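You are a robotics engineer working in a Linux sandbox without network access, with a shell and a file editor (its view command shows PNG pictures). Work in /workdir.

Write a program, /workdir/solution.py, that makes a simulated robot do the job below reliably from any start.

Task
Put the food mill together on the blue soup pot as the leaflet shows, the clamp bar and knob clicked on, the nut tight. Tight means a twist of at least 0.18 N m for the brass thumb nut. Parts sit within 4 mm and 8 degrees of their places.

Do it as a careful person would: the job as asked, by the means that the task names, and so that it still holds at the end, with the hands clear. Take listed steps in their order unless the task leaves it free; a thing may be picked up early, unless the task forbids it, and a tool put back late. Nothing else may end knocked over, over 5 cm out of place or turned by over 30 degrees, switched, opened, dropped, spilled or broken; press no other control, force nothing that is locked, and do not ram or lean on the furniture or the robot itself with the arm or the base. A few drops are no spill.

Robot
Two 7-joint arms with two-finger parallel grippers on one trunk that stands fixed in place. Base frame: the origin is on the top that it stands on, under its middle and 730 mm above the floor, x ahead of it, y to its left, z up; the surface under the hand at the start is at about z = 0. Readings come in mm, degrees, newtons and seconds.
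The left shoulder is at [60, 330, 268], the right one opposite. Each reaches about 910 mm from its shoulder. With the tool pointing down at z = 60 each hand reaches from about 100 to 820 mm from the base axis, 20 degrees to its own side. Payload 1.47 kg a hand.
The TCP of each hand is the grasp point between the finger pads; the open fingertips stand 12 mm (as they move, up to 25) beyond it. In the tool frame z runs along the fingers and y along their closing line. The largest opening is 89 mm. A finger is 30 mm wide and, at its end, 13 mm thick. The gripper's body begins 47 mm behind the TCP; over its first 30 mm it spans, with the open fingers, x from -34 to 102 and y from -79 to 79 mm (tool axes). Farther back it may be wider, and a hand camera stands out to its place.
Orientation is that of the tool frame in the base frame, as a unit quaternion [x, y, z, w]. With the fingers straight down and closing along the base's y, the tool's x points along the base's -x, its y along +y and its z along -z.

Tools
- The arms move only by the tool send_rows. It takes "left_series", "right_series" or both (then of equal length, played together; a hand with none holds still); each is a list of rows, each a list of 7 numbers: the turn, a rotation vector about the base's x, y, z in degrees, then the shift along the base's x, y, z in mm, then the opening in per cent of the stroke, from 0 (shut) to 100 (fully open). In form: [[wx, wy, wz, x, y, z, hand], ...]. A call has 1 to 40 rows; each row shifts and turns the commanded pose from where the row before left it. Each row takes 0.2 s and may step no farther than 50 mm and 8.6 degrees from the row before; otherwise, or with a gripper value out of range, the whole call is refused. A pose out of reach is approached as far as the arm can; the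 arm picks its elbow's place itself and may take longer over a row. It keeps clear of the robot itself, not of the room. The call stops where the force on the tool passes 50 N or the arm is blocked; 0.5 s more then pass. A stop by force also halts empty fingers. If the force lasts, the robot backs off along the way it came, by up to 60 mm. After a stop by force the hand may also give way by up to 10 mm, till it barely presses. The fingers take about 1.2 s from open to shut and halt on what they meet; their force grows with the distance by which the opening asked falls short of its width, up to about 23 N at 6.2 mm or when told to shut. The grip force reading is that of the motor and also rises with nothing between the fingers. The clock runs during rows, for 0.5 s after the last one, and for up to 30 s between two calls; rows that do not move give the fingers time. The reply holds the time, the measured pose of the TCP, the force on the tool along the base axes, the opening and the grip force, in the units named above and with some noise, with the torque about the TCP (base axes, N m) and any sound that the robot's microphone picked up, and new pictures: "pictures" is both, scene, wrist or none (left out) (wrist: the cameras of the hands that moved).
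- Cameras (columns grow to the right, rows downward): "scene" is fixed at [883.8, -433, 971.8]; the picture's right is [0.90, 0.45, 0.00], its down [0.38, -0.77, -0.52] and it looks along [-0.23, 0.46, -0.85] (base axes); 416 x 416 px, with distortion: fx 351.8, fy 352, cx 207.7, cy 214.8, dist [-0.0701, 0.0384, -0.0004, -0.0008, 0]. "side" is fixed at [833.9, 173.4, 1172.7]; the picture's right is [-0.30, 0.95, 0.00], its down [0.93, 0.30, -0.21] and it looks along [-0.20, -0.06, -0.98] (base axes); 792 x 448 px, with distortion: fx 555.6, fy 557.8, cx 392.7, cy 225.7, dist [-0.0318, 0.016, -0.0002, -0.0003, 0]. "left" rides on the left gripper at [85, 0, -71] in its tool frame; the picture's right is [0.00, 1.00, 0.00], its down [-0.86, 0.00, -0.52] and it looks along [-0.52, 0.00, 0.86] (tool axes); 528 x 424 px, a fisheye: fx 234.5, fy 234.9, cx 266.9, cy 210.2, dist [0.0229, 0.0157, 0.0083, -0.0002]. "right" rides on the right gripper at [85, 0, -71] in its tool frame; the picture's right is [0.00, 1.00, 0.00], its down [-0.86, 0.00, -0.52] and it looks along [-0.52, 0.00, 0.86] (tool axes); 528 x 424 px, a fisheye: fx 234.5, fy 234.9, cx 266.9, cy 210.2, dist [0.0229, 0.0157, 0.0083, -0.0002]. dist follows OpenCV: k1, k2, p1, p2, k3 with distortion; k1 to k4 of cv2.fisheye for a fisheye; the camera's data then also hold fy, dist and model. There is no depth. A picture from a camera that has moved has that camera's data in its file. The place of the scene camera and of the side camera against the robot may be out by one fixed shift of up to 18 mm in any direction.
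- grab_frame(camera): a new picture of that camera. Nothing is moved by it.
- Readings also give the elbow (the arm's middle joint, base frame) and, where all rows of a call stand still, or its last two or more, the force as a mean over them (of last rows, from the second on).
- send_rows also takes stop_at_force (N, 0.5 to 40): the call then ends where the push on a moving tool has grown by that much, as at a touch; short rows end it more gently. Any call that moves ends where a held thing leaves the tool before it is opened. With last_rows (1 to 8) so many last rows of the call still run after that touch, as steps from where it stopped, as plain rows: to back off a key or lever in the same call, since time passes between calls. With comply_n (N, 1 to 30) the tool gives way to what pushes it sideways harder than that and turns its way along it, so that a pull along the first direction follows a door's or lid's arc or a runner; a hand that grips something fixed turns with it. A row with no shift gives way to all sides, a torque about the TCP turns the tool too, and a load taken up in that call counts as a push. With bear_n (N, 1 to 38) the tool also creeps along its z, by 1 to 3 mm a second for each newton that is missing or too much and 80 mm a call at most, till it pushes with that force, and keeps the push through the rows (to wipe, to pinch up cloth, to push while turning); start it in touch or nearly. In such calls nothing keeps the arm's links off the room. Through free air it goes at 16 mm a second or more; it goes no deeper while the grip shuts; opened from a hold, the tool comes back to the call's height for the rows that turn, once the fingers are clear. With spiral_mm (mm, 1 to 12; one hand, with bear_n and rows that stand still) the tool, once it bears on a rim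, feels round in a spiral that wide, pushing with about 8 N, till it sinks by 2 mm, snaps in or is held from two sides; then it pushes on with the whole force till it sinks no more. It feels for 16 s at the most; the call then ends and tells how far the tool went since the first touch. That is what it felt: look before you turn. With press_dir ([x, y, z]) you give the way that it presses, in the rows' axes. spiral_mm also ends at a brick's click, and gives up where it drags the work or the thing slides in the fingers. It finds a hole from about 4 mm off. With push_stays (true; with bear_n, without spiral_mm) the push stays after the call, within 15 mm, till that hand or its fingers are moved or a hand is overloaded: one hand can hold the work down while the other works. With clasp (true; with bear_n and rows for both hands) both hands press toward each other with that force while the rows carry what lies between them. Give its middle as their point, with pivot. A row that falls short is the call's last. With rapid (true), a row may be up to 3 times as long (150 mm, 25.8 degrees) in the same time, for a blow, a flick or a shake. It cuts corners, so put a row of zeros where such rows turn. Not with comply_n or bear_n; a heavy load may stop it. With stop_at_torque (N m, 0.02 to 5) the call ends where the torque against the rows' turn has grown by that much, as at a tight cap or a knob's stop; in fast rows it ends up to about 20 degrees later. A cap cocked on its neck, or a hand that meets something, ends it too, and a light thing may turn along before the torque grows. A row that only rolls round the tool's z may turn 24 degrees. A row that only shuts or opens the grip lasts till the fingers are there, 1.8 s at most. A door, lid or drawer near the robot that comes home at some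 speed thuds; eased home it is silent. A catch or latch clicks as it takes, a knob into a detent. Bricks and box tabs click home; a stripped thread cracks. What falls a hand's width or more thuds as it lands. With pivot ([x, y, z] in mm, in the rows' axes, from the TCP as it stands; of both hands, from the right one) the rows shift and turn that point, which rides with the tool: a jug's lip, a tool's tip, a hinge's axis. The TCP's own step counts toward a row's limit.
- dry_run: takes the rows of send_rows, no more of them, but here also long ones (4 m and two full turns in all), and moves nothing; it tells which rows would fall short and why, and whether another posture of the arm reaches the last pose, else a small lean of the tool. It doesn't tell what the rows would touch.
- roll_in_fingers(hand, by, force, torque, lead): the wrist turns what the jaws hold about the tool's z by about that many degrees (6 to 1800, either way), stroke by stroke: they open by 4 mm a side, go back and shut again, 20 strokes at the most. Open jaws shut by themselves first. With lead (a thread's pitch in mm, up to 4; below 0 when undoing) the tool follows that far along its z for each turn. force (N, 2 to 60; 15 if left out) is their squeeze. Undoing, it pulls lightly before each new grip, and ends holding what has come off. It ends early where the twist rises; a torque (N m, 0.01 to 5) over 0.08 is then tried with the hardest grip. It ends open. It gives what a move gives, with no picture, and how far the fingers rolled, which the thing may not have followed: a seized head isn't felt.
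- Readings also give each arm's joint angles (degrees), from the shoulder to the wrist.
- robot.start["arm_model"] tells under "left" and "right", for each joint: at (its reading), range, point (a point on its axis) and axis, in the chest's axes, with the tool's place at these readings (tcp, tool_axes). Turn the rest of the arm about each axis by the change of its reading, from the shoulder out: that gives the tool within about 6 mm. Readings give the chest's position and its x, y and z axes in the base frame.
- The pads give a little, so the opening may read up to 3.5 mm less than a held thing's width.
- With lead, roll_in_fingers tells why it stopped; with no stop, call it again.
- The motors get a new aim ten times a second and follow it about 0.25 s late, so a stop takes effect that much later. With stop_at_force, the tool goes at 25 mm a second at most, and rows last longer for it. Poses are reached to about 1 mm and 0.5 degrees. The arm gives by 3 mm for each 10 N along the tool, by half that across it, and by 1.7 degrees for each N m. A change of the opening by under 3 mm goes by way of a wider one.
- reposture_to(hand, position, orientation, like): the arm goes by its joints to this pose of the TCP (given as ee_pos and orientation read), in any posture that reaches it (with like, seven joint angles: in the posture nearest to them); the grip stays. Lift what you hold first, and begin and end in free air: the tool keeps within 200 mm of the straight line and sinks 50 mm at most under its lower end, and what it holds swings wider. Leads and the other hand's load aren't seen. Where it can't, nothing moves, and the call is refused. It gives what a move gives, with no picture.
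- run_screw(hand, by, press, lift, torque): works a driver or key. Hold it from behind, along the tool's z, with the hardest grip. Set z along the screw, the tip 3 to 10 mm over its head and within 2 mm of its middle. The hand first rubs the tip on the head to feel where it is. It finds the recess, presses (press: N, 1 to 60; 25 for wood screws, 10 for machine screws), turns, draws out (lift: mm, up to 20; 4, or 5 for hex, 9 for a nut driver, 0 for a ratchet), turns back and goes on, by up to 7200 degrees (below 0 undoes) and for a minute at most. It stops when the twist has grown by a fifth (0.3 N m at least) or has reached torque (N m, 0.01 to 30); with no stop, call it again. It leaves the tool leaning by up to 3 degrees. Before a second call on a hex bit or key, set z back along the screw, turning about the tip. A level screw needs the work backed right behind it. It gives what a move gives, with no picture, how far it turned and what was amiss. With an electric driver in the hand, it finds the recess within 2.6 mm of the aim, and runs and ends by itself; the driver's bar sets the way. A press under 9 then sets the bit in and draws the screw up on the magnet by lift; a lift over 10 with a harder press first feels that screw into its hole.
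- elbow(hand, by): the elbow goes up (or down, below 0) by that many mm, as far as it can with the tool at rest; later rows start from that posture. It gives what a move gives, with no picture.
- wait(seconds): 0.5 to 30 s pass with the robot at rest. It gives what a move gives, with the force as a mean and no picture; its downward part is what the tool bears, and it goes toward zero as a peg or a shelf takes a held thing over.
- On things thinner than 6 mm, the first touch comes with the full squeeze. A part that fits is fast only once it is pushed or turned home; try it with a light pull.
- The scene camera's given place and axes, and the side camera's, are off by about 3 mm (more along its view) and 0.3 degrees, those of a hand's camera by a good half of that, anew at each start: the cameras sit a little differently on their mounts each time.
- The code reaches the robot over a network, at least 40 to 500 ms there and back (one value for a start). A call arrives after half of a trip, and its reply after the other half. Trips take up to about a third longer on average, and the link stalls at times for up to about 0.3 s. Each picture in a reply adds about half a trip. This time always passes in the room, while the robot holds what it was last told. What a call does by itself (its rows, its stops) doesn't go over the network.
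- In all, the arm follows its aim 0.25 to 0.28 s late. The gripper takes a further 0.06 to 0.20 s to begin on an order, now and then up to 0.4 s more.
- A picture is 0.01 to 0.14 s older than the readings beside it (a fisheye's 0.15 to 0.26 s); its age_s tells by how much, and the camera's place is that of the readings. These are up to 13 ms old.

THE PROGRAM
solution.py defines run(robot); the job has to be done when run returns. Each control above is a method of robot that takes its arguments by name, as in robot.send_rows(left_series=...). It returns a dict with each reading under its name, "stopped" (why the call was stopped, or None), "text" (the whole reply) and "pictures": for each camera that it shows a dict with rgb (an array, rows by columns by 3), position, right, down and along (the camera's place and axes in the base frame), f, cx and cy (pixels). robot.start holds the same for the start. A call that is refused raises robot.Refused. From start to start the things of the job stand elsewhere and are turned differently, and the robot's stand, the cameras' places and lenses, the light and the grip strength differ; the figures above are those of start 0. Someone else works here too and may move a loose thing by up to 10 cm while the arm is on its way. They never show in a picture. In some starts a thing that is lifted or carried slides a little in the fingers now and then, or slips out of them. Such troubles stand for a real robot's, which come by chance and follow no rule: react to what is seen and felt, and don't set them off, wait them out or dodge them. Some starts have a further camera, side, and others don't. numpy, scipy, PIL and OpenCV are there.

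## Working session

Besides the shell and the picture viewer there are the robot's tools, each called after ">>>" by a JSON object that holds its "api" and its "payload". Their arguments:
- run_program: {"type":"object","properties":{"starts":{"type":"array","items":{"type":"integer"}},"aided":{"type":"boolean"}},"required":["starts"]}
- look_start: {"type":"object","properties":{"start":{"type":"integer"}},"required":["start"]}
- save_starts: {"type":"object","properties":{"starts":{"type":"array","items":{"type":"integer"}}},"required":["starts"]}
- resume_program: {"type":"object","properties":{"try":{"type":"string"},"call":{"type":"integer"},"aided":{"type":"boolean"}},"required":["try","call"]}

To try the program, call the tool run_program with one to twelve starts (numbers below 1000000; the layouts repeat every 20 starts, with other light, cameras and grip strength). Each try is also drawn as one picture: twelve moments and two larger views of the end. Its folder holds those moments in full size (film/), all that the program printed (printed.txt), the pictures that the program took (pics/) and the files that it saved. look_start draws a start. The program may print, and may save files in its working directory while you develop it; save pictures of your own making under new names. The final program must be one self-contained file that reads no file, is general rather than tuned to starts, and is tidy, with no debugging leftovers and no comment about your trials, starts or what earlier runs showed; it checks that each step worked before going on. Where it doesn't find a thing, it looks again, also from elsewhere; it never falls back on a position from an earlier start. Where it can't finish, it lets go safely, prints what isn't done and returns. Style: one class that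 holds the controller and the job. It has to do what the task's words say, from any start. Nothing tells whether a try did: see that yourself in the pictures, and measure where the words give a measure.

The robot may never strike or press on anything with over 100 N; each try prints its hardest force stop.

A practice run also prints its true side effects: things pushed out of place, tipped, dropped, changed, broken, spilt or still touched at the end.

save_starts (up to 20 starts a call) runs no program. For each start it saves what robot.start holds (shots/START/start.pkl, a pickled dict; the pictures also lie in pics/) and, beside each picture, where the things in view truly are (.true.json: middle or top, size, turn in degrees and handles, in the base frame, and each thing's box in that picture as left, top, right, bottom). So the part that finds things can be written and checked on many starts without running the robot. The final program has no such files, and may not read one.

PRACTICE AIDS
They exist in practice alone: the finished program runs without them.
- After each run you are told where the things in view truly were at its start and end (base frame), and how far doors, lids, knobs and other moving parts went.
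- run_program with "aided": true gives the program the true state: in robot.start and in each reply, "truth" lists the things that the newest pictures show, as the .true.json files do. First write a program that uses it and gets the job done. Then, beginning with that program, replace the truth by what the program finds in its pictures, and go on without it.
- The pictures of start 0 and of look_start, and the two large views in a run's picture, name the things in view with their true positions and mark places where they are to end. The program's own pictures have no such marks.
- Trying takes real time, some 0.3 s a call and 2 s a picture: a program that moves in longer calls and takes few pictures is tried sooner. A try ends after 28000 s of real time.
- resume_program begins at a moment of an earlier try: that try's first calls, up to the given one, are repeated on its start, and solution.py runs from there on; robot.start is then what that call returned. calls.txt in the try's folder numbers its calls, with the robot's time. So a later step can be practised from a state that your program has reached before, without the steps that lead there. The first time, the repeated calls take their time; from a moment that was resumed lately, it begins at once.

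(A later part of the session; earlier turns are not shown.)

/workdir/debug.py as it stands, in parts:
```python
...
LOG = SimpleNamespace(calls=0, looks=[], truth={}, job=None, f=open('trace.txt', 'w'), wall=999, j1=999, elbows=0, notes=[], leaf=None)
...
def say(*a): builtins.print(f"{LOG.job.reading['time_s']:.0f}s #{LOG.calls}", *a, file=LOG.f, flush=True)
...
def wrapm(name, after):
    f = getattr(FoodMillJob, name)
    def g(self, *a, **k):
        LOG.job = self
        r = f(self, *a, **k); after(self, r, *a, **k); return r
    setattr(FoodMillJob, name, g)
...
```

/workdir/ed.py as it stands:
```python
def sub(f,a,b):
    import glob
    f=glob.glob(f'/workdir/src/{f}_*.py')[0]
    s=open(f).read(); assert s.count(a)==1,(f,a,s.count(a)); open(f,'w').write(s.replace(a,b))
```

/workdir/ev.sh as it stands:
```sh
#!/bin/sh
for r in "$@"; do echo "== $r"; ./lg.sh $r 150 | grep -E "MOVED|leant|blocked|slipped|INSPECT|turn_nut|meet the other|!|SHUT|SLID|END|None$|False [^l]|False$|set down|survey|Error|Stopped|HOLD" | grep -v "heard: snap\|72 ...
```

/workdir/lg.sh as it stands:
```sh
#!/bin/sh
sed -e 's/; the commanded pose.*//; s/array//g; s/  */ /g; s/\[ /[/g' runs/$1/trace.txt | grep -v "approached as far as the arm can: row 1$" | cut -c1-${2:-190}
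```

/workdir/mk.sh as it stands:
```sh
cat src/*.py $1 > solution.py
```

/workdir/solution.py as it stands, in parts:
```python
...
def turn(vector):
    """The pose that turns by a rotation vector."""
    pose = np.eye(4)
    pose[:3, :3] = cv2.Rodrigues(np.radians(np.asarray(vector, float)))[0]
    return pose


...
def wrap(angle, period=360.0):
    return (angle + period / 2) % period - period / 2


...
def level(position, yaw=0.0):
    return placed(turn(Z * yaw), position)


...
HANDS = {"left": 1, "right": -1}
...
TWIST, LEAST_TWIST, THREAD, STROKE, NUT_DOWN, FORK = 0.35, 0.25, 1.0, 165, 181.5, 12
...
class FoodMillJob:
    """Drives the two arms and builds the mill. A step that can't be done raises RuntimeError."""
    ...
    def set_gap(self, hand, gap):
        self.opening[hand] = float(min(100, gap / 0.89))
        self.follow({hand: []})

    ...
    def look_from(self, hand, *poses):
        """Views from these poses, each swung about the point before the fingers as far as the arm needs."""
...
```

```bash
cd /workdir; for r in 030_start14 030_start6; do echo == $r; ./lg.sh $r 200 | grep -E "EXP|heard|HOLD|turn_nut|SLID|INSPECT|MOVED|!|slipped|END"; done
```

```text
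== 030_start14
225s #107 EXP slide [27.5 47.6 0. ]
245s #117 MOVED pot [608.0, 64.0, 45.0] [632.0, 98.0, 45.0] 0
271s #134 SLID [27.5 47.6 0. ] [634.4 101.1 70.9] y14.1 t0.2 [631.8 99.6 -0.1] y-0.0 t0.0 [err [-0.1 1.6 -0.7] y151 t0] [632.0, 98.0, 45.0] 14.0
356s #175 MOVED pot [632.0, 98.0, 45.0] [618.0, 75.0, 45.0] 0
377s #189 SLID [-24.2 -35.3 0. ] [616.1 71.8 70.7] y16.6 t0.2 [615.6 75.8 -0.1] y-0.0 t0.0 [err [-2.3 0.8 -0.7] y151 t0] [618.0, 75.0, 45.0] 17.0
424s #217 ! heard: snap
443s #229 MOVED crank [703.0, 277.0, 15.0] [698.0, 234.0, 15.0] 0
444s #230 MOVED crank [698.0, 234.0, 15.0] [695.0, 207.0, 15.0] 0
660s #335 HOLD True right 7.0 gap 11.6 [19. 40. -12. 90. 88. 80. 52.]
675s #344 EXP before p-70 c-p+0 n-p+107 nz193.0 cz178.0 ct4 pt0 h17.0
734s #351 turn_nut 720 None holder F [0.0, 0.1, -0.3]
745s #359 EXP before p-78 c-p+6 n-p+117 nz192.0 cz180.0 ct0 pt0 h17.0
804s #366 turn_nut 720 None holder F [-0.6, -0.9, 1.1]
815s #374 EXP before p-78 c-p+6 n-p+124 nz190.0 cz180.0 ct0 pt0 h17.0
875s #381 turn_nut 720 None holder F [1.2, 0.2, 0.0]
886s #389 EXP before p-78 c-p+6 n-p+126 nz188.0 cz180.0 ct0 pt0 h17.0
922s #396 turn_nut 720 208.0 holder F [0.4, -0.4, -0.4]
930s #402 EXP before p-82 c-p+6 n-p+2 nz187.0 cz180.0 ct0 pt0 h14.0
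954s #409 turn_nut 720 46.0 holder F [1.0, -0.4, -0.8]
962s #415 EXP done True p-83 c-p+7 n-p+2 nz187.0 cz180.0 ct0 pt0 h14.0
978s #423 ! stopped in row 16 (left hand): the torque grew by the amount asked
978s #424 EXP sweep 0.13 True -0.05 p-78 c-p+6 n-p+2 nz187.0 cz180.0 ct0 pt0 h14.0
984s #427 ! stopped in row 7 (left hand): the torque grew by the amount asked
985s #428 EXP sweep 0.16 True -0.09 p-77 c-p+6 n-p+3 nz187.0 cz180.0 ct0 pt0 h14.0
990s #431 ! stopped in row 7 (left hand): the torque grew by the amount asked
991s #432 EXP sweep 0.19 True -0.08 p-75 c-p+6 n-p+4 nz187.0 cz180.0 ct0 pt0 h14.0
996s #435 ! stopped in row 7 (left hand): the torque grew by the amount asked
997s #436 EXP sweep 0.22 True -0.08 p-74 c-p+6 n-p+5 nz187.0 cz180.0 ct0 pt0 h14.0
1004s #439 ! stopped in row 13 (left hand): the torque grew by the amount asked
1005s #440 EXP sweep 0.25 True -0.06 p-72 c-p+6 n-p+7 nz187.0 cz180.0 ct0 pt0 h14.0
1016s #449 EXP before p-72 c-p+6 n-p+7 nz187.0 cz180.0 ct0 pt0 h14.0
1038s #456 turn_nut 720 17.0 holder F [0.2, -0.6, 0.3]
1047s #463 EXP before p-79 c-p+6 n-p+2 nz187.0 cz180.0 ct0 pt0 h13.0
1068s #470 turn_nut 720 27.0 holder F [0.1, -0.3, 0.0]
1132s #511 ! heard: snap
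1166s #533 INSPECT [-4.1 -0.1 -0. ] -2.0 true [-4. -1.] nut [-3. -1.] [13.0, -78.0, -72.0]
1201s #556 INSPECT [-1.2 -0.3 -0. ] -1.7 true [0. -2.] nut [1. -1.] [13.0, -79.0, -73.0]
1216s #564 END ['pot', 'hopper', 'disc', 'paddle', 'spring', 'bar', 'crank', 'nut', 'knob'] cpu 233 elbow-wall 285 j1 -29.3 steps 18
== 030_start6
243s #107 EXP slide [-47.6 27.5 0. ]
273s #121 MOVED pot [670.0, -30.0, 45.0] [634.0, -6.0, 45.0] 0
300s #136 SLID [-47.6 27.5 0. ] [631.6 -5.4 70.8] y-152.9 t0.2 [632.4 -8.7 -0.1] y0.0 t0.0 [err [-1.6 -2.7 -0.7] y-111 t0] [634.0, -6.0, 45.0] -153.0
392s #175 MOVED pot [634.0, -6.0, 45.0] [660.0, -18.0, 45.0] 0
418s #190 SLID [36.9 -20.8 0. ] [663.8 -19.1 70.8] y-152.8 t0.2 [659.8 -18.3 -0.1] y0.0 t0.0 [err [-0.2 -0.3 -0.7] y-110 t0] [660.0, -18.0, 45.0] -153.0
479s #222 ! heard: snap
657s #311 HOLD True left 8.3 gap 11.4 [13. 22. 1. 118. 114. 52. 38.]
674s #320 EXP before p117 c-p+0 n-p-52 nz193.0 cz178.0 ct4 pt0 h-153.0
736s #327 turn_nut 720 None holder F [-0.5, 0.4, 0.0]
749s #335 EXP before p111 c-p+3 n-p-42 nz192.0 cz179.0 ct2 pt0 h-153.0
809s #342 turn_nut 720 None holder F [0.4, 0.7, 1.2]
822s #350 EXP before p110 c-p+3 n-p-38 nz190.0 cz179.0 ct2 pt0 h-153.0
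883s #357 turn_nut 720 None holder F [-0.3, -0.3, 3.1]
895s #365 EXP before p108 c-p+5 n-p-33 nz188.0 cz180.0 ct1 pt1 h-153.0
931s #372 turn_nut 720 163.0 holder F [0.0, 0.4, 3.3]
943s #379 EXP before p104 c-p+5 n-p-143 nz187.0 cz179.0 ct1 pt1 h-154.0
967s #386 turn_nut 720 29.0 holder F [0.0, 1.8, 3.3]
978s #393 EXP done True p104 c-p+5 n-p-144 nz187.0 cz179.0 ct1 pt1 h-154.0
993s #401 ! stopped in row 5 (right hand): the torque grew by the amount asked
994s #402 EXP sweep 0.13 True -0.02 p106 c-p+4 n-p-144 nz187.0 cz180.0 ct1 pt1 h-154.0
1001s #405 ! stopped in row 13 (right hand): the torque grew by the amount asked
1002s #406 EXP sweep 0.16 True -0.09 p111 c-p+5 n-p-143 nz187.0 cz180.0 ct1 pt1 h-154.0
1008s #409 ! stopped in row 7 (right hand): the torque grew by the amount asked
1009s #410 EXP sweep 0.19 True -0.09 p112 c-p+5 n-p-142 nz187.0 cz180.0 ct1 pt0 h-154.0
1015s #413 ! stopped in row 8 (right hand): the torque grew by the amount asked
1016s #414 EXP sweep 0.22 True -0.04 p114 c-p+5 n-p-141 nz187.0 cz180.0 ct1 pt1 h-154.0
1030s #417 ! stopped in row 30 (right hand): the torque grew by the amount asked
1031s #418 EXP sweep 0.25 True -0.05 p117 c-p+4 n-p-131 nz187.0 cz180.0 ct1 pt1 h-154.0
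1045s #427 EXP before p116 c-p+5 n-p-130 nz187.0 cz180.0 ct0 pt0 h-154.0
1067s #434 turn_nut 720 21.0 holder F [-0.3, -0.3, -0.5]
1078s #441 EXP before p112 c-p+4 n-p-144 nz187.0 cz180.0 ct0 pt0 h-154.0
1103s #448 turn_nut 720 48.0 holder F [0.4, -0.1, 1.0]
1529s #607 ! heard: snap
1570s #630 INSPECT [2.3 1.4 -0. ] 3.2 true [4. 2.] nut [4. 1.] [-154.0, 111.0, 115.0]
1611s #653 INSPECT [0. -0.4 -0. ] -0.4 true [1. 0.] nut [0. 0.] [-154.0, 115.0, 119.0]
1626s #661 END ['pot', 'hopper', 'disc', 'paddle', 'spring', 'bar', 'crank', 'nut', 'knob'] cpu 398 elbow-wall 156 j1 -41.2 steps 36
```

```bash
cd /workdir && ./lg.sh 030_start6 230 | awk '/nut is tight/{f=1} f' | grep -v steer
```

```text
1121s #458 >> The nut is tight.
1144s #470 search knob 0.74 [588.3 -180.3 8.6] y102.1 t82.6 [err [-0.7 2.3 -1.9] y14 t83]
1171s #482 search knob 0.76 [589.2 -182. 8.5] y98.9 t81.0 [err [0.1 0.5 -1.6] y14 t83]
1223s #494 search knob 0.74 [588.4 -181.7 7.9] y97.6 t81.4 [err [-0.3 0.9 -2.3] y14 t83]
1223s #494 APPROACH knob None
1252s #507 search knob 0.75 [589.5 -181.7 8. ] y98.8 t80.4 [err [0.3 0.8 -1.8] y14 t83]
1304s #519 search knob 0.76 [588.4 -181.2 7.2] y97.7 t81.0 [err [-0.3 1.4 -2.8] y14 t83]
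1333s #532 search knob 0.76 [589.5 -181.7 8.3] y99.4 t79.9 [err [0.2 0.7 -1.3] y14 t83]
1333s #532 APPROACH knob None
1386s #544 search knob 0.75 [588.7 -181.6 7.5] y97.9 t80.9 [err [-0.1 1. -2.5] y14 t83]
1386s #544 APPROACH knob right final=False cost 26.6 w25.6 gap 41.6 grip [-22.2 -5.9 20. ] pitch 90 goalyaw -36 j [10 40 3 83 9 73 87]
1424s #551 grip True moved(tool) [0.5 -0.1 1.5] [-0.5 1.3 0.3] [0.68, 0.68, 0.67, 0.61] gap 26.6 [err [-0.7 1.4 -1.5] y14 t83]
1424s #551 pick_up True gap 26.6
1451s #567 grip True moved(tool) [-0.1 -0.1 0.1] [-0.1 0.1 -0.3] [0.72, 0.71, 0.69, 0.66] gap 26.6 [err [1. 0. -1.7] y-120 t82]
1456s #569 guarded False left [0.8 -0.5 10. ] F [0.0, 0.6, 0.7] part [505.8 250.7 17.3] y-36.1 t80.8
1459s #571 set down
1494s #590 search knob 0.67 [504.5 250.2 17.8] y-35.3 t81.1 [err [0.7 -0.6 -1.3] y-121 t83]
1494s #590 APPROACH knob left final=True cost 12.3 w25.6 gap 41.6 grip [-15.3 0. 30.3] pitch 56 goalyaw -60 j [8 34 10 93 -13 78 -13]
1508s #597 grip True moved(tool) [-0.2 0. 0.5] [-0. -1.3 0. ] [0.8, 0.4, 0.5, 0.79] gap 26.9 [err [0.1 0.1 -0.6] y-122 t84]
1508s #597 pick_up True gap 26.9
1521s #603 grip True moved(tool) [-0.3 -0.1 -0.1] [0.2 -0.7 0. ] [0.79, 0.78, 0.77, 0.76] gap 26.9 [err [0.6 -1.1 0.1] y-115 t1]
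1521s #603 track True [0.46] [0. 0. 0.] [err [-0.2 -0.3 -0.7] y-110 t0]
1521s #603 measure crank True [0.57, 0.4, 0.44] [656.1 -20.3 166. ] y114.8 t0.3 [err [-0.6 -0.7 0.7] y115 t0]
1529s #607 ! heard: snap
1529s #607 guarded False left [0.3 0.3 4.4] F [0.4, 0.0, 0.5] part [630.3 36.3 169.7] y-60.0 t0.3
1529s #607 lower True [630.3 36.3 169.7] y-60.0 t0.3 aim [630.1 36. 169.3] y-60.0 t0.3
1538s #613 track True [0.57] [0. 0. 0.] [err [-0.2 -0.3 -0.7] y-110 t0]
1538s #613 SITS knob True [0.79, 0.8] [631. 36.4 169.9] y-60.0 t0.6 off [-0.3 1. 0.6] [err [0.9 -0.8 -0.2] y-115 t0]
1538s #613 >> The knob is on.
1570s #630 track True [0.49] [0. 0. 0.] [err [-0.2 -0.3 -0.7] y-110 t0]
1570s #630 measure bar True [0.69] [657.4 -19.9 130.8] y-153.9 t0.1 [err [0.4 0.1 -1. ] y-154 t0]
1570s #630 measure crank True [0.6, 0.6, 0.59] [656.4 -19.4 165.3] y115.2 t0.1 [err [-0.6 0. 0.1] y115 t0]
1570s #630 measure knob True [0.75] [630.6 36.3 170. ] y115.2 t0.0 [err [0.6 -0.7 -0. ] y-115 t0]
1570s #630 blade 110.4 [err [0.4 -0.4 0.3] y111 t0]
1570s #630 INSPECT [2.3 1.4 -0. ] 3.2 true [4. 2.] nut [4. 1.] [-154.0, 111.0, 115.0]
1611s #653 track True [0.49] [0. 0. 0.] [err [-0.2 -0.3 -0.7] y-110 t0]
1611s #653 measure bar True [0.67] [659.8 -18.1 131. ] y-153.6 t0.1 [err [0.9 -0.1 -0.9] y-154 t0]
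1611s #653 measure crank True [0.6, 0.58, 0.6] [660. -18.1 165.4] y118.8 t0.2 [err [0.4 -0.5 0.2] y119 t0]
1611s #653 measure knob True [0.76] [630.5 35.8 170.1] y118.8 t0.0 [err [0.5 -0.2 0.1] y-111 t0]
1611s #653 blade 114.4 [err [0. -0.1 0.3] y115 t0]
1611s #653 INSPECT [0. -0.4 -0. ] -0.4 true [1. 0.] nut [0. 0.] [-154.0, 115.0, 119.0]
1611s #653 >> The food mill is put together.
1626s #661 END ['pot', 'hopper', 'disc', 'paddle', 'spring', 'bar', 'crank', 'nut', 'knob'] cpu 398 elbow-wall 156 j1 -41.2 steps 36
```

View /workdir/runs/030_start6/film.png

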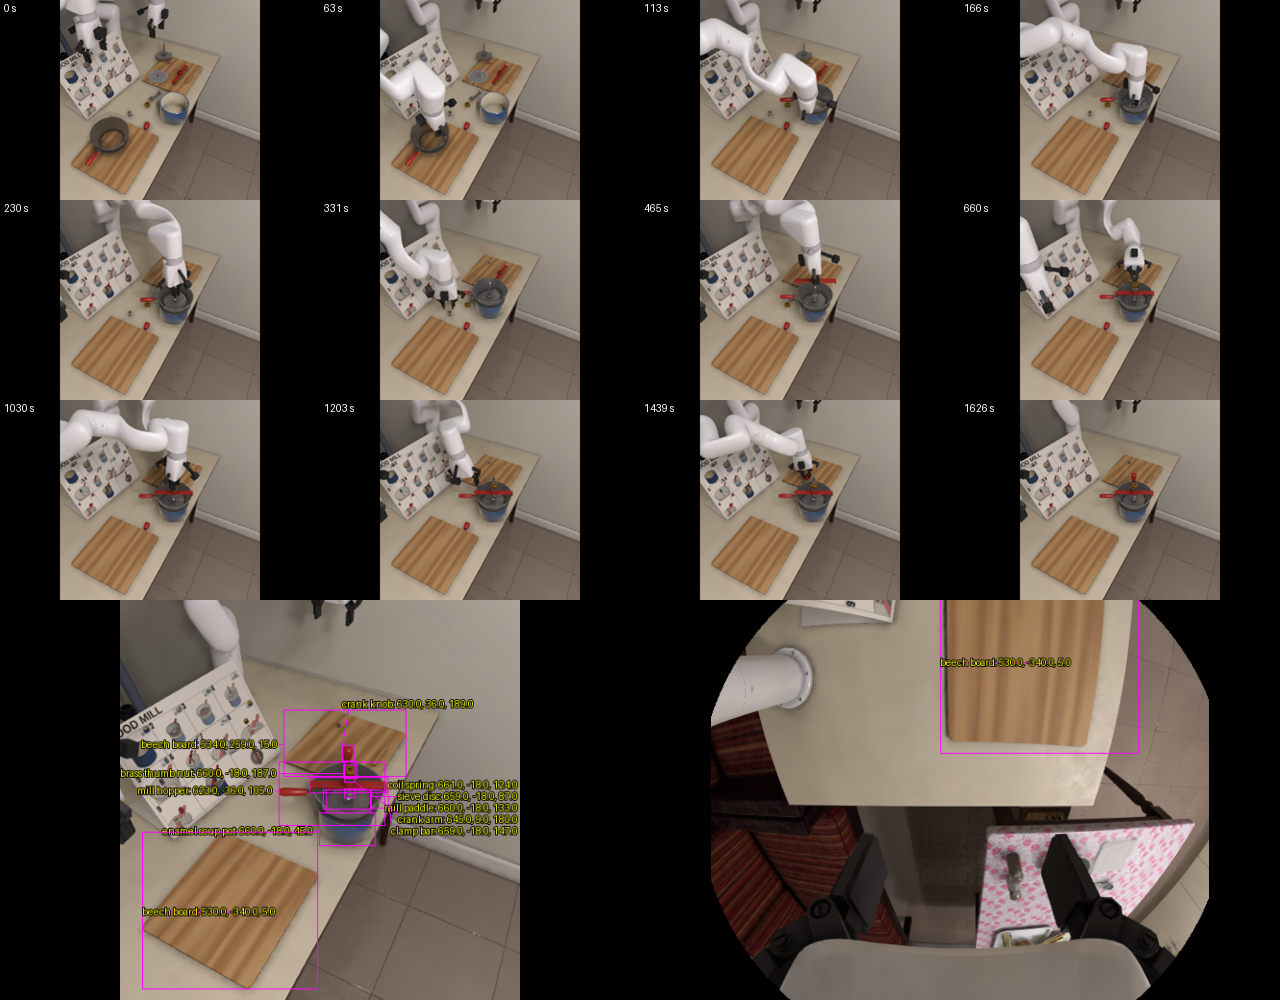

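```bash
cd /workdir && cat > e16.py <<'E'
from ed import sub
sub('e', 'def plan(self, name, hands=HANDS, rough=False):', 'def plan(self, name, hands=HANDS, direct=False, rough=False):')
sub('e', '''        """A grasp that takes a part to its place on the mill, or else to where it can be grasped better, or None.
''', '''        """A grasp that takes a part to its place on the mill or, unless direct, to where it can be grasped better; or None.
''')
sub('e', 'if not final and hands is HANDS:', 'if not final and not direct:')
sub('e', '''        plan = self.plan(name) or self.plan(name, rough=True)
''', '''        plan, lookers = self.plan(name) or self.plan(name, rough=True), set()
''')
sub('e', '''            plan = self.plan(name, [hand]) or self.plan(name)
''', '''            lookers.add(hand)
            plan = self.plan(name, [hand], direct=len(lookers) == 1) or self.plan(name)
''')
sub('e', '''        """Take the crank's pin between one hand's fingers; tells whether it is there.

        The fingers then ease off to a loose fork: the crank droops on its shaft, and the nut has to draw it level.
        """''', '''        """Take the crank's pin between one hand's fingers; tells whether it is there."""''')
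sub('e', '''        if not 4 < self.gap(hand) < FORK:
            return False
        self.set_gap(hand, FORK)
        return True
''', '''        return 4 < self.gap(hand) < FORK

    def ease_crank(self):
        """Let the pin settle and keep it in a loose fork: the crank droops on its shaft, and the nut has to draw it level."""
        for gap in (FORK + 8, FORK):
            self.set_gap(self.crank_holder, gap)
''')
sub('e', '''            self.opening[hand] = 100.0
            views = self.look_from(hand, over @ turn(Z * 80), over)
''', '''            self.opening[hand] = 100.0
            self.ease_crank()
            views = self.look_from(hand, over @ turn(Z * 80), over)
''')
E
python3 e16.py; cat > exp11.py <<'E'

def rel():
    t = LOG.truth
    if not t: return ''
    return f"p{t['paddle']['yaw']:.0f} c-p{wrap(t['crank']['yaw']-t['paddle']['yaw']):+.0f} n-p{wrap(t['nut']['yaw']-t['paddle']['yaw']):+.0f} nz{t['nut']['centre'][2]} cz{t['crank']['centre'][2]} ct{t['crank']['tilt']} pt{t['paddle']['tilt']} h{t['hopper']['yaw']}"
_tn = FoodMillJob.turn_nut
def tn(s, hand, grasp, by):
    say('NUT before', rel()); return _tn(s, hand, grasp, by)
FoodMillJob.turn_nut = tn
wrapm('screw_down', lambda s, r, plan: say('NUT done', r, rel()))
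wrapm('true_up', lambda s, r: say('NUT end', rel()))
E
cat exp11.py >> debug.py; sed -i 's/Stopped|HOLD/Stopped|HOLD|NUT/' ev.sh; sh mk.sh debug.py; python3 -c "import ast;ast.parse(open('solution.py').read())"; grep -n "def set_gap" -A4 solution.py
```

```text
1029:    def set_gap(self, hand, gap):
1030-        self.opening[hand] = float(min(100, gap / 0.89))
1031-        self.follow({hand: []})
1032-
1033-    def steer_elbow(self, hand, poses):
```

>>> {"api": "run_program", "payload": {"starts": [20,21,23,24,29], "aided": true}}

```text
start 20: the program ran to its end; ended at 1088 s after 480 calls; force stops 0; side effects: none; picture: runs/031_start20/film.png
truly, at the start (base frame, mm): enamel soup pot middle [458.0, 177.0, 45.0], turned -172.0 degrees; mill hopper middle [485.0, -150.0, 44.0], turned -90.0 degrees; sieve disc middle [481.0, 386.0, 22.0], turned 71.0 degrees; mill paddle middle [370.0, 564.0, 62.0], turned 105.0 degrees; coil spring middle [626.0, -343.0, 15.0], turned 176.0 degrees; crank arm middle [641.0, 536.0, 28.0], turned -97.0 degrees; clamp bar middle [633.0, 271.0, 20.0], turned 109.0 degrees; brass thumb nut middle [690.0, 133.0, 8.0], turned -134.0 degrees; crank knob middle [601.0, -241.0, 28.0], turned 142.0 degrees; leaflet middle [221.0, 256.0, 133.0], turned 91.0 degrees; beech board middle [530.0, -140.0, 5.0], turned 90.0 degrees
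truly, at the end (base frame, mm): enamel soup pot middle [459.0, 178.0, 45.0], turned -173.0 degrees; mill hopper middle [499.0, 175.0, 105.0], turned -4.0 degrees; sieve disc middle [459.0, 178.0, 87.0], turned 74.0 degrees; mill paddle middle [458.0, 178.0, 133.0], turned -96.0 degrees; coil spring middle [457.0, 178.0, 124.0], turned 166.0 degrees; crank arm middle [457.0, 147.0, 180.0], turned -91.0 degrees; clamp bar middle [459.0, 177.0, 147.0], turned 176.0 degrees; brass thumb nut middle [458.0, 178.0, 187.0], turned 121.0 degrees; crank knob middle [457.0, 116.0, 190.0], turned 154.0 degrees; beech board middle [530.0, -140.0, 5.0], turned 90.0 degrees; beech board middle [522.0, 462.0, 15.0], turned 86.0 degrees
The nut is tight.
The food mill is put together.

start 21: the program ran to its end; ended at 1189 s after 466 calls; force stops 0; side effects: none; picture: runs/031_start21/film.png
truly, at the start (base frame, mm): enamel soup pot middle [527.0, -1.0, 45.0], turned 68.0 degrees; mill hopper middle [483.0, -320.0, 44.0], turned -87.0 degrees; sieve disc middle [439.0, 201.0, 22.0], turned 88.0 degrees; mill paddle middle [422.0, 342.0, 66.0], turned 66.0 degrees; coil spring middle [676.0, -98.0, 15.0], turned -125.0 degrees; crank arm middle [627.0, 216.0, 24.0], turned -136.0 degrees; clamp bar middle [536.0, 330.0, 25.0], turned 88.0 degrees; brass thumb nut middle [679.0, -375.0, 14.0], turned -86.0 degrees; crank knob middle [697.0, -252.0, 13.0], turned 86.0 degrees; beech board middle [506.0, 274.0, 15.0], turned 88.0 degrees; leaflet middle [202.0, 28.0, 133.0], turned 94.0 degrees; beech board middle [528.0, -308.0, 5.0], turned 93.0 degrees
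truly, at the end (base frame, mm): enamel soup pot middle [527.0, -1.0, 45.0], turned 68.0 degrees; mill hopper middle [486.0, -11.0, 105.0], turned -165.0 degrees; sieve disc middle [524.0, -1.0, 87.0], turned 90.0 degrees; mill paddle middle [526.0, -1.0, 133.0], turned 104.0 degrees; coil spring middle [525.0, 0.0, 124.0], turned -127.0 degrees; crank arm middle [515.0, 28.0, 180.0], turned 110.0 degrees; clamp bar middle [525.0, 0.0, 147.0], turned -165.0 degrees; brass thumb nut middle [526.0, -1.0, 187.0], turned 178.0 degrees; crank knob middle [505.0, 58.0, 189.0], turned 53.0 degrees; beech board middle [528.0, -308.0, 5.0], turned 93.0 degrees; beech board middle [506.0, 274.0, 15.0], turned 88.0 degrees
The nut is tight.
The food mill is put together.

start 23: the program ran to its end; ended at 1061 s after 471 calls; force stops 0; side effects: none; picture: runs/031_start23/film.png
truly, at the start (base frame, mm): enamel soup pot middle [482.0, -32.0, 45.0], turned -12.0 degrees; mill hopper middle [367.0, -386.0, 44.0], turned -156.0 degrees; sieve disc middle [432.0, 251.0, 22.0], turned -163.0 degrees; mill paddle middle [351.0, 466.0, 59.0], turned -133.0 degrees; coil spring middle [596.0, 23.0, 15.0], turned -171.0 degrees; crank arm middle [590.0, 176.0, 24.0], turned -82.0 degrees; clamp bar middle [644.0, 325.0, 20.0], turned -73.0 degrees; brass thumb nut middle [491.0, -202.0, 17.0], turned -33.0 degrees; crank knob middle [636.0, -377.0, 19.0], turned 21.0 degrees; leaflet middle [222.0, 70.0, 133.0], turned 91.0 degrees; beech board middle [480.0, 290.0, 15.0], turned 90.0 degrees; beech board middle [448.0, -323.0, 5.0], turned 90.0 degrees
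truly, at the end (base frame, mm): enamel soup pot middle [482.0, -32.0, 45.0], turned -12.0 degrees; mill hopper middle [442.0, -43.0, 105.0], turned -164.0 degrees; sieve disc middle [481.0, -33.0, 87.0], turned -167.0 degrees; mill paddle middle [481.0, -33.0, 133.0], turned 104.0 degrees; coil spring middle [481.0, -32.0, 124.0], turned -176.0 degrees; crank arm middle [472.0, -4.0, 180.0], turned 108.0 degrees; clamp bar middle [481.0, -32.0, 147.0], turned -164.0 degrees; brass thumb nut middle [481.0, -33.0, 187.0], turned -149.0 degrees; crank knob middle [462.0, 26.0, 189.0], turned 26.0 degrees; beech board middle [448.0, -323.0, 5.0], turned 90.0 degrees; beech board middle [480.0, 290.0, 15.0], turned 90.0 degrees
The paddle slipped out of the fingers.
The nut is tight.
The food mill is put together.

start 24: the program ran to its end; ended at 971 s after 440 calls; force stops 0; side effects: none; picture: runs/031_start24/film.png
truly, at the start (base frame, mm): enamel soup pot middle [515.0, -76.0, 45.0], turned -61.0 degrees; mill hopper middle [485.0, -373.0, 44.0], turned -95.0 degrees; sieve disc middle [433.0, 126.0, 22.0], turned 2.0 degrees; mill paddle middle [584.0, 222.0, 65.0], turned 2.0 degrees; coil spring middle [669.0, -162.0, 15.0], turned 29.0 degrees; crank arm middle [649.0, 79.0, 21.0], turned -96.0 degrees; clamp bar middle [694.0, 244.0, 20.0], turned -80.0 degrees; brass thumb nut middle [694.0, -108.0, 8.0], turned -127.0 degrees; crank knob middle [718.0, -289.0, 19.0], turned 114.0 degrees; beech board middle [531.0, -367.0, 5.0], turned 85.0 degrees; leaflet middle [205.0, 33.0, 133.0], turned 104.0 degrees; beech board middle [535.0, 257.0, 15.0], turned 89.0 degrees
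truly, at the end (base frame, mm): enamel soup pot middle [515.0, -76.0, 45.0], turned -61.0 degrees; mill hopper middle [555.0, -66.0, 105.0], turned 15.0 degrees; sieve disc middle [516.0, -76.0, 87.0], turned -1.0 degrees; mill paddle middle [515.0, -75.0, 133.0], turned -75.0 degrees; coil spring middle [514.0, -76.0, 124.0], turned 31.0 degrees; crank arm middle [526.0, -104.0, 180.0], turned -70.0 degrees; clamp bar middle [516.0, -76.0, 147.0], turned 14.0 degrees; brass thumb nut middle [515.0, -75.0, 187.0], turned 142.0 degrees; crank knob middle [536.0, -134.0, 189.0], turned 129.0 degrees; beech board middle [531.0, -367.0, 5.0], turned 85.0 degrees; beech board middle [535.0, 257.0, 15.0], turned 89.0 degrees
The nut is tight.
The food mill is put together.

start 29: the program ran to its end; ended at 918 s after 426 calls; force stops 0; side effects: none; picture: runs/031_start29/film.png
truly, at the start (base frame, mm): enamel soup pot middle [592.0, 24.0, 45.0], turned 85.0 degrees; mill hopper middle [479.0, -233.0, 44.0], turned -85.0 degrees; sieve disc middle [521.0, 260.0, 22.0], turned 120.0 degrees; mill paddle middle [348.0, 402.0, 58.0], turned 16.0 degrees; coil spring middle [654.0, -326.0, 24.0], turned 133.0 degrees; crank arm middle [715.0, 309.0, 15.0], turned 76.0 degrees; clamp bar middle [525.0, 470.0, 25.0], turned 131.0 degrees; brass thumb nut middle [561.0, -408.0, 15.0], turned 164.0 degrees; crank knob middle [431.0, -22.0, 19.0], turned -90.0 degrees; leaflet middle [219.0, 64.0, 133.0], turned 83.0 degrees; beech board middle [518.0, 395.0, 15.0], turned 88.0 degrees; beech board middle [522.0, -256.0, 5.0], turned 97.0 degrees
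truly, at the end (base frame, mm): enamel soup pot middle [594.0, 24.0, 45.0], turned 84.0 degrees; mill hopper middle [631.0, 12.0, 105.0], turned -16.0 degrees; sieve disc middle [593.0, 23.0, 87.0], turned 112.0 degrees; mill paddle middle [592.0, 23.0, 133.0], turned -108.0 degrees; coil spring middle [592.0, 24.0, 124.0], turned 141.0 degrees; crank arm middle [585.0, -6.0, 180.0], turned -103.0 degrees; clamp bar middle [593.0, 23.0, 147.0], turned 164.0 degrees; brass thumb nut middle [592.0, 23.0, 187.0], turned 72.0 degrees; crank knob middle [578.0, -37.0, 189.0], turned -71.0 degrees; beech board middle [518.0, 395.0, 15.0], turned 88.0 degrees; beech board middle [522.0, -256.0, 5.0], turned 97.0 degrees
The nut is tight.
The food mill is put together.
```

```bash
cd /workdir; ./ev.sh 031_start20 031_start21 031_start23 031_start24 031_start29
```

```text
== 031_start20
11s #7 survey (0,)
400s #200 APPROACH crank None
427s #214 survey (0,)
620s #303 HOLD True right 6.0 gap 8.1 [43. 16. -12. 127. 110. 60. 37.]
634s #313 NUT before p-92 c-p+0 n-p-46 nz193.0 cz178.0 ct4 pt0 h-3.0
708s #330 NUT before p-96 c-p+1 n-p-38 nz191.0 cz178.0 ct4 pt0 h-3.0
782s #347 NUT before p-96 c-p+1 n-p-31 nz190.0 cz178.0 ct4 pt0 h-3.0
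854s #364 NUT before p-100 c-p+5 n-p-26 nz188.0 cz180.0 ct1 pt1 h-3.0
890s #371 turn_nut 720 181.0 holder F [0.7, 0.0, 0.1]
902s #380 NUT before p-102 c-p+5 n-p-143 nz187.0 cz180.0 ct1 pt1 h-3.0
928s #387 turn_nut 720 45.0 holder F [0.7, 0.1, 0.3]
939s #396 NUT done True p-102 c-p+5 n-p-143 nz187.0 cz180.0 ct0 pt0 h-4.0
998s #427 ! heard: pop
1036s #451 INSPECT [-3.6 0. -0. ] 3.8 true [-3. 0.] nut [-3. 0.] [-4.0, -101.0, -96.0]
1077s #475 INSPECT [-0.4 -0. -0. ] -0.5 true [0. 0.] nut [1. 0.] [-4.0, -96.0, -91.0]
1077s #475 NUT end p-96 c-p+5 n-p-143 nz187.0 cz180.0 ct0 pt0 h-4.0
1088s #480 END ['pot', 'hopper', 'disc', 'paddle', 'spring', 'bar', 'crank', 'nut', 'knob'] cpu 214 elbow-wall 330 j1 -20.7 steps 23
9
== 031_start21
18s #9 survey (0,)
579s #261 guarded True left [-1.7 -2. 0.5] F [-0.7, -0.1, -0.1] None
582s #263 HOLD True left 6.0 gap 7.9 [17. 7. -8. 138. 103. 64. 35.]
601s #274 NUT before p106 c-p+0 n-p+170 nz193.0 cz178.0 ct4 pt0 h-165.0
607s #277 guarded True left [-2.4 1.4 -2. ] F [0.1, 0.5, 0.3] None
679s #291 NUT before p100 c-p+3 n-p-180 nz192.0 cz179.0 ct2 pt0 h-165.0
757s #308 NUT before p100 c-p+3 n-p-172 nz190.0 cz179.0 ct2 pt0 h-165.0
835s #325 NUT before p98 c-p+6 n-p-167 nz188.0 cz180.0 ct1 pt0 h-165.0
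859s #330 ! stopped: it turns too hard, or the strokes slip, at about 0.30 N m
862s #332 turn_nut 720 0 holder F [1.1, -0.3, 1.0]
875s #340 NUT before p96 c-p+6 n-p+84 nz187.0 cz180.0 ct0 pt0 h-165.0
900s #347 turn_nut 720 16.0 holder F [0.5, 0.9, -0.3]
914s #356 NUT done True p96 c-p+6 n-p+74 nz187.0 cz180.0 ct0 pt0 h-165.0
964s #369 APPROACH knob right final=False cost 25.0 w25.6 gap 41.6 grip [-23. 0. 20.] pitch 90 goalyaw -94 j [7 33 1 98 -4 40 15]
1020s #384 set down
1132s #439 INSPECT [1. 0.2 -0. ] 6.1 true [3. 0.] nut [3. -1.] [-165.0, 96.0, 102.0]
1180s #463 INSPECT [1. 0.3 -0. ] -1.2 true [3. 0.] nut [1. 0.] [-165.0, 104.0, 110.0]
1180s #463 NUT end p104 c-p+6 n-p+74 nz187.0 cz180.0 ct0 pt0 h-165.0
1189s #466 END ['pot', 'hopper', 'disc', 'paddle', 'spring', 'bar', 'crank', 'nut', 'knob'] cpu 223 elbow-wall 235 j1 1.3 steps 14
16
== 031_start23
16s #12 survey (0,)
189s #84 ! left hand out of reach, approached as far as the arm can: row 8 (row 8: the arm is stretched; short by 11.0 mm and 0.0 degrees)
200s #88 ! left hand out of reach, approached as far as the arm can: row 7 (row 7: the arm is stretched; short by 11.0 mm and 0.0 degrees)
232s #98 ! stopped in row 9 (left hand): the held thing left the tool
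232s #99 >> The paddle slipped out of the fingers.
236s #101 set down
252s #110 survey (0,)
616s #301 HOLD True left 6.0 gap 8.0 [12. 1. 5. 145. 110. 59. 33.]
632s #312 NUT before p107 c-p+0 n-p-136 nz193.0 cz178.0 ct4 pt0 h-164.0
704s #329 NUT before p103 c-p+0 n-p-125 nz192.0 cz178.0 ct4 pt0 h-164.0
777s #346 NUT before p101 c-p+1 n-p-117 nz190.0 cz178.0 ct4 pt0 h-164.0
850s #363 NUT before p97 c-p+5 n-p-110 nz188.0 cz180.0 ct1 pt1 h-164.0
884s #370 turn_nut 720 181.0 holder F [-0.3, 0.3, 2.9]
896s #379 NUT before p95 c-p+4 n-p+107 nz187.0 cz179.0 ct1 pt1 h-165.0
918s #386 turn_nut 720 11.0 holder F [0.5, 0.7, 2.4]
930s #395 NUT done True p96 c-p+4 n-p+107 nz187.0 cz179.0 ct1 pt1 h-165.0
1012s #444 INSPECT [1.8 0.4 -0. ] 11.2 true [3. 1.] nut [4. 1.] [-165.0, 92.0, 96.0]
1053s #468 INSPECT [0.2 -0. -0. ] -0.3 true [1. 1.] nut [1. 1.] [-164.0, 104.0, 108.0]
1053s #468 NUT end p104 c-p+4 n-p+107 nz187.0 cz180.0 ct0 pt0 h-164.0
1061s #471 END ['pot', 'hopper', 'disc', 'paddle', 'spring', 'bar', 'crank', 'nut', 'knob'] cpu 222 elbow-wall 204 j1 -27.8 steps 10
12
== 031_start24
15s #9 survey (0,)
193s #81 guarded True left [-0.8 -0.8 -2.6] F [0.2, 0.4, 0.5] None
332s #157 ! the left upper arm leant on something, up to 4 N
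334s #158 ! the left upper arm leant on something, up to 10 N
335s #159 ! the left upper arm leant on something, up to 10 N
337s #160 ! the left upper arm leant on something, up to 10 N
514s #265 HOLD True right 6.0 gap 7.8 [2. 30. -9. 105. 68. 96. 41.]
530s #276 NUT before p-75 c-p+0 n-p-51 nz193.0 cz178.0 ct4 pt0 h15.0
603s #293 NUT before p-77 c-p+1 n-p-42 nz192.0 cz178.0 ct4 pt0 h15.0
680s #312 NUT before p-77 c-p+1 n-p-34 nz190.0 cz178.0 ct4 pt0 h15.0
756s #331 NUT before p-81 c-p+5 n-p-30 nz188.0 cz180.0 ct1 pt1 h15.0
793s #340 turn_nut 720 169.0 holder F [1.0, -0.8, 3.2]
806s #349 NUT before p-83 c-p+5 n-p-143 nz187.0 cz179.0 ct1 pt1 h14.0
828s #357 turn_nut 720 7.0 holder F [-0.2, -1.2, 3.1]
841s #366 NUT done True p-82 c-p+5 n-p-144 nz187.0 cz179.0 ct1 pt1 h14.0
916s #411 INSPECT [-2.4 -1. -0. ] 12.5 true [-3. -1.] nut [-3. 0.] [14.0, -90.0, -85.0]
959s #435 INSPECT [-0.8 -0.8 -0. ] -2.1 true [-1. 0.] nut [0. -1.] [15.0, -75.0, -70.0]
959s #435 NUT end p-75 c-p+5 n-p-143 nz187.0 cz180.0 ct0 pt0 h15.0
971s #440 END ['pot', 'hopper', 'disc', 'paddle', 'spring', 'bar', 'crank', 'nut', 'knob'] cpu 166 elbow-wall 169 j1 22.9 steps 26
10
== 031_start29
18s #13 survey (0,)
487s #255 HOLD True right 6.0 gap 7.7 [14. 19. -4. 122. 100. 64. 40.]
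502s #266 NUT before p-104 c-p+0 n-p-87 nz193.0 cz178.0 ct4 pt0 h-15.0
575s #283 NUT before p-107 c-p+1 n-p-79 nz191.0 cz178.0 ct4 pt0 h-15.0
647s #300 NUT before p-107 c-p+1 n-p-74 nz190.0 cz178.0 ct4 pt0 h-14.0
720s #317 NUT before p-111 c-p+5 n-p-64 nz188.0 cz180.0 ct1 pt1 h-14.0
746s #324 turn_nut 720 162.0 holder F [-1.0, -0.6, 2.8]
758s #333 NUT before p-114 c-p+5 n-p-180 nz187.0 cz179.0 ct1 pt1 h-17.0
779s #340 turn_nut 720 12.0 holder F [0.1, 0.1, 4.1]
791s #349 NUT done True p-115 c-p+5 n-p-179 nz187.0 cz179.0 ct1 pt1 h-17.0
868s #397 INSPECT [-4. 0.3 -0. ] 10.3 true [-3. 1.] nut [-3. 1.] [-17.0, -119.0, -115.0]
908s #421 INSPECT [-0.4 0.2 -0. ] -0.1 true [1. 1.] nut [2. 1.] [-16.0, -108.0, -103.0]
908s #421 NUT end p-108 c-p+5 n-p-180 nz187.0 cz180.0 ct0 pt0 h-16.0
918s #426 END ['pot', 'hopper', 'disc', 'paddle', 'spring', 'bar', 'crank', 'nut', 'knob'] cpu 167 elbow-wall 290 j1 -8.0 steps 10
8
```

```bash
cd /workdir && ./lg.sh 031_start20 200 | awk '/nut is tight/{f=1} f' | grep -v steer | head -24; echo; ./lg.sh 031_start24 220 | awk '$1+0>285 && $1+0<350'; grep -h "heard" runs/0[123]*/trace.txt | sed 's/.*heard: //' | sort | uniq -c
```

```text
944s #398 >> The nut is tight.
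961s #407 search knob 0.77 [601. -240.5 8.5] y-0.0 t0.0 [err [-0. 0.5 -0.6] y142 t0]
961s #407 APPROACH knob right final=True cost 4.0 w25.6 gap 41.6 grip [-0. -0. 29.5] pitch 0 goalyaw 45 j [32 26 -25 108 14 49 71]
973s #414 grip True moved(tool) [-0. -0.3 0. ] [0.2 0.2 0.3] [0.72, 0.73, 0.71, 0.71] gap 26.2 [err [0.1 0.1 -0.8] y142 t0]
973s #414 pick_up True gap 26.2
984s #420 grip True moved(tool) [-0.8 -0.4 -3.6] [0.8 -1.9 0.2] [0.69, 0.17, 0.27, 0.69] gap 26.2 [err [0.2 0. -1.3] y149 t3]
984s #420 track True [0.55] [0. 0. 0.] [err [-0.6 -0.7 -0.6] y-173 t0]
984s #420 measure crank True [0.51, 0.3, 0.27] [462.2 177.3 164.2] y-96.8 t0.1 [err [-0.4 0.2 -0.9] y-97 t0]
992s #424 guarded False left [0.6 -0.3 4.5] F [-0.8, -0.8, 0.5] part [455.5 115.4 169.8] y44.7 t0.1
992s #424 lower True [455.5 115.4 169.8] y44.7 t0.1 aim [454.9 115.7 169.3] y45.0 t0.1
994s #425 guarded False left [0.3 0.3 10.1] F [0.2, -1.5, 1.2] part [455.9 115.9 169.9] y44.8 t0.5
996s #426 ! heard: snap
996s #426 guarded True left [0.5 -0.2 9.6] F [-1.8, -2.8, 12.3] part [456.4 115.9 169.5] y44.8 t0.8
998s #427 ! heard: pop
1005s #432 track True [0.53] [0. 0. 0.] [err [-0.6 -0.7 -0.6] y-173 t0]
1005s #432 SITS knob True [0.75, 0.75] [456. 116.4 170.3] y45.0 t0.5 off [1.2 0.7 1. ] [err [-0.1 0.5 -0.8] y149 t0]
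1005s #432 >> The knob is on.
1036s #451 track True [0.48] [0. 0. 0.] [err [-0.6 -0.7 -0.6] y-173 t0]
1036s #451 measure bar True [0.69] [461.9 177.1 131. ] y176.1 t0.2 [err [-0.1 0.1 -0.8] y176 t0]
1036s #451 measure crank True [0.55, 0.55, 0.54] [462.2 177.6 165.7] y-96.2 t0.1 [err [-0.1 0.5 0.5] y-96 t0]
1036s #451 measure knob True [0.78] [455.9 116.8 171.4] y-96.2 t0.1 [err [-0.1 0.8 0.4] y149 t0]
1036s #451 blade -99.5 [err [0.2 -0.4 0.3] y-101 t0]
1036s #451 INSPECT [-3.6 0. -0. ] 3.8 true [-3. 0.] nut [-3. 0.] [-4.0, -101.0, -96.0]
1077s #475 track True [0.5] [0. 0. 0.] [err [-0.6 -0.7 -0.6] y-173 t0]

287s #131 guarded False left [1.4 1.7 14.3] F [-0.3, 0.0, -0.6] part [518.2 -74.6 163.3] y-165.1 t0.5
295s #135 lower True [515.6 -76.7 114.2] y-165.0 t0.6 aim [516.5 -76.5 119. ] y-165.0 t0.5
304s #141 track True [0.4] [0. 0. 0.] [err [0.4 -0.8 -0.7] y-61 t0]
304s #141 SITS spring True [0.5, 0.46] [514.7 -76.9 106.8] y-165.0 t3.2 off [-1.8 -0.5 -0.2] [err [-0.8 0.7 -2.3] y31 t0]
304s #141 >> The spring is on.
321s #152 steer left 3 [28. 27. -21. 101. 11. 55. -79.] -> [43. 31. -39. 100. 23. 57. -86.]
324s #154 search bar 0.77 [693.9 246. 2.6] y100.4 t3.4 [err [-0.2 1.2 -2.3] y-80 t3]
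324s #154 APPROACH bar left final=True cost 13.0 w26.6 gap 42.6 grip [-0. 0. 33.4] pitch 0 goalyaw -165 j [37 40 -36 94 30 48 -92]
332s #157 ! the left upper arm leant on something, up to 4 N
334s #158 ! the left upper arm leant on something, up to 10 N
335s #159 ! the left upper arm leant on something, up to 10 N
337s #160 ! the left upper arm leant on something, up to 10 N
337s #161 grip True moved(tool) [0.7 -0.4 1.9] [-0.3 0.5 0. ] [0.8, 0.79, 0.79, 0.79] gap 26.3 [err [-0.3 0.9 -1.5] y-80 t3]
337s #161 pick_up True gap 26.3
344s #165 steer left 3 [52. 39. -45. 91. 28. 63. -50.] -> [33. 32. -21. 92. 10. 59. -39.]
      1 pop
     71 snap
      1 thud
```

```bash
cd /workdir && ./lg.sh 031_start21 200 | grep -E "track|INSPECT|guarded|SITS hopper|search pot" | cut -c1-150; sed -n 150,163p runs/031_start24/calls.txt | cut -c1-250; ls runs/031_start24/film
```

```text
104s #29 track True [0.66] [-0.8 0.9 -0.1] [err [-0.8 0.8 -0.7] y68 t0]
108s #31 guarded True left [0.7 1.3 -2.2] F [-0.7, 0.3, -3.0] part [527.1 1.3 91.4] y-165.1 t0.2
113s #33 guarded False left [-1.3 -0.1 2.4] F [0.3, -0.4, -1.8] part [525.3 -0.6 68.3] y-165.1 t0.3
123s #39 SITS hopper True [0.5, 0.5] [524.6 -0.4 70.5] y-163.7 t1.0 off [-1.6 -0.3 0.2] [err [-1. -0.2 1.4] y-165 t0]
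162s #58 track True [0.46] [0. 0. 0.] [err [-0.8 0.8 -0.7] y68 t0]
172s #62 guarded False left [-0.3 0.6 3.3] F [-0.4, 1.5, 0.4] part [525.6 -0.8 72.1] y-75.0 t0.2
183s #68 track True [0.43] [0. 0. 0.] [err [-0.8 0.8 -0.7] y68 t0]
233s #92 track True [0.39] [0. 0. 0.] [err [-0.8 0.8 -0.7] y68 t0]
242s #96 guarded False left [-0.2 -0.4 3.3] F [0.3, -0.3, -2.6] part [526.5 -0.6 75.3] y105.0 t0.3
253s #102 track True [0.38] [0. 0. 0.] [err [-0.8 0.8 -0.7] y68 t0]
311s #127 track True [0.38] [0. 0. 0.] [err [-0.8 0.8 -0.7] y68 t0]
338s #141 track True [0.34] [0. 0. 0.] [err [-0.8 0.8 -0.7] y68 t0]
381s #162 track True [0.38] [0. 0. 0.] [err [-0.8 0.8 -0.7] y68 t0]
399s #172 guarded False left [0.1 -0.2 5.5] F [-0.5, 1.2, 1.4] part [526.9 -1.5 131.8] y-165.5 t0.1
402s #173 guarded False left [0.7 0.1 7. ] F [-1.5, 0.3, 0.6] part [527.8 -1.7 128.8] y-165.6 t0.8
412s #179 track True [0.36] [0. 0. 0.] [err [-0.8 0.8 -0.7] y68 t0]
456s #199 track True [0.51] [0. 0. 0.] [err [-0.8 0.8 -0.7] y68 t0]
466s #205 guarded False left [0.5 -1.3 17.3] F [-0.6, -0.3, 0.7] part [528.4 -1.8 177.3] y105.9 t0.4
470s #207 guarded False left [-0.7 2. 3.6] F [-0.3, -0.3, 0.0] part [527.2 1.8 163.6] y106.3 t0.5
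480s #213 track True [0.47] [0. 0. 0.] [err [-0.8 0.8 -0.7] y68 t0]
532s #237 track True [0.47] [0. 0. 0.] [err [-0.8 0.8 -0.7] y68 t0]
539s #241 guarded False left [-0.9 -0. 3. ] F [0.0, -0.2, -0.2] part [527.5 0.4 183.9] y0.0 t0.3
550s #247 track True [0.47] [0. 0. 0.] [err [-0.8 0.8 -0.7] y68 t0]
579s #261 guarded True left [-1.7 -2. 0.5] F [-0.7, -0.1, -0.1] None
601s #274 track True [0.49] [0. 0. 0.] [err [-0.8 0.8 -0.7] y68 t0]
607s #277 guarded True left [-2.4 1.4 -2. ] F [0.1, 0.5, 0.3] None
679s #291 track True [0.49] [0. 0. 0.] [err [-0.8 0.8 -0.7] y68 t0]
757s #308 track True [0.47] [0. 0. 0.] [err [-0.8 0.8 -0.7] y68 t0]
835s #325 track True [0.49] [0. 0. 0.] [err [-0.8 0.8 -0.7] y68 t0]
875s #340 track True [0.48] [0. 0. 0.] [err [-0.8 0.8 -0.7] y68 t0]
914s #356 track True [0.5] [0. 0. 0.] [err [-0.8 0.8 -0.7] y68 t0]
1017s #382 guarded False left [-0.8 0.2 10. ] F [-0.7, 0.4, 1.8] part [520.6 -381.1 18.1] y-94.4 t85.0
1073s #408 track True [0.49] [0. 0. 0.] [err [-0.8 0.8 -0.7] y68 t0]
1080s #412 guarded False left [0.4 0.7 27.3] F [0.3, 0.1, 0.3] part [513.4 59.7 192.7] y-45.0 t0.1
1084s #414 guarded False left [0.5 0.4 26.9] F [-0.1, 0.2, -0.2] part [513. 59.1 192.1] y-45.1 t0.5
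1088s #417 guarded False left [0.4 -0.3 28.2] F [-0.8, 0.7, 0.8] part [514.2 57.8 193.5] y-44.9 t0.0
1094s #419 guarded False left [-0.5 0.1 3.4] F [-0.2, 0.8, 1.5] part [511.6 60. 168.7] y-44.9 t0.0
1104s #425 track True [0.44] [0. 0. 0.] [err [-0.8 0.8 -0.7] y68 t0]
1132s #439 track True [0.46] [0. 0. 0.] [err [-0.8 0.8 -0.7] y68 t0]
1132s #439 INSPECT [1. 0.2 -0. ] 6.1 true [3. 0.] nut [3. -1.] [-165.0, 96.0, 102.0]
1180s #463 track True [0.47] [0. 0. 0.] [err [-0.8 0.8 -0.7] y68 t0]
1180s #463 INSPECT [1. 0.3 -0. ] -1.2 true [3. 0.] nut [1. 0.] [-165.0, 104.0, 110.0]
150 319.1 s reposture_to
151 320.1 s reposture_to
152 321.2 s reposture_to
153 323.0 s send_rows
154 323.9 s send_rows
155 328.3 s send_rows
156 330.2 s send_rows
157 332.5 s send_rows
158 333.8 s send_rows
159 335.3 s send_rows
160 336.6 s send_rows
161 337.4 s send_rows
162 340.3 s send_rows
163 341.6 s reposture_to
00_0s.png
01_52s.png
02_93s.png
03_125s.png
04_160s.png
05_203s.png
06_257s.png
07_319s.png
08_396s.png
09_519s.png
10_790s.png
11_971s.png
```

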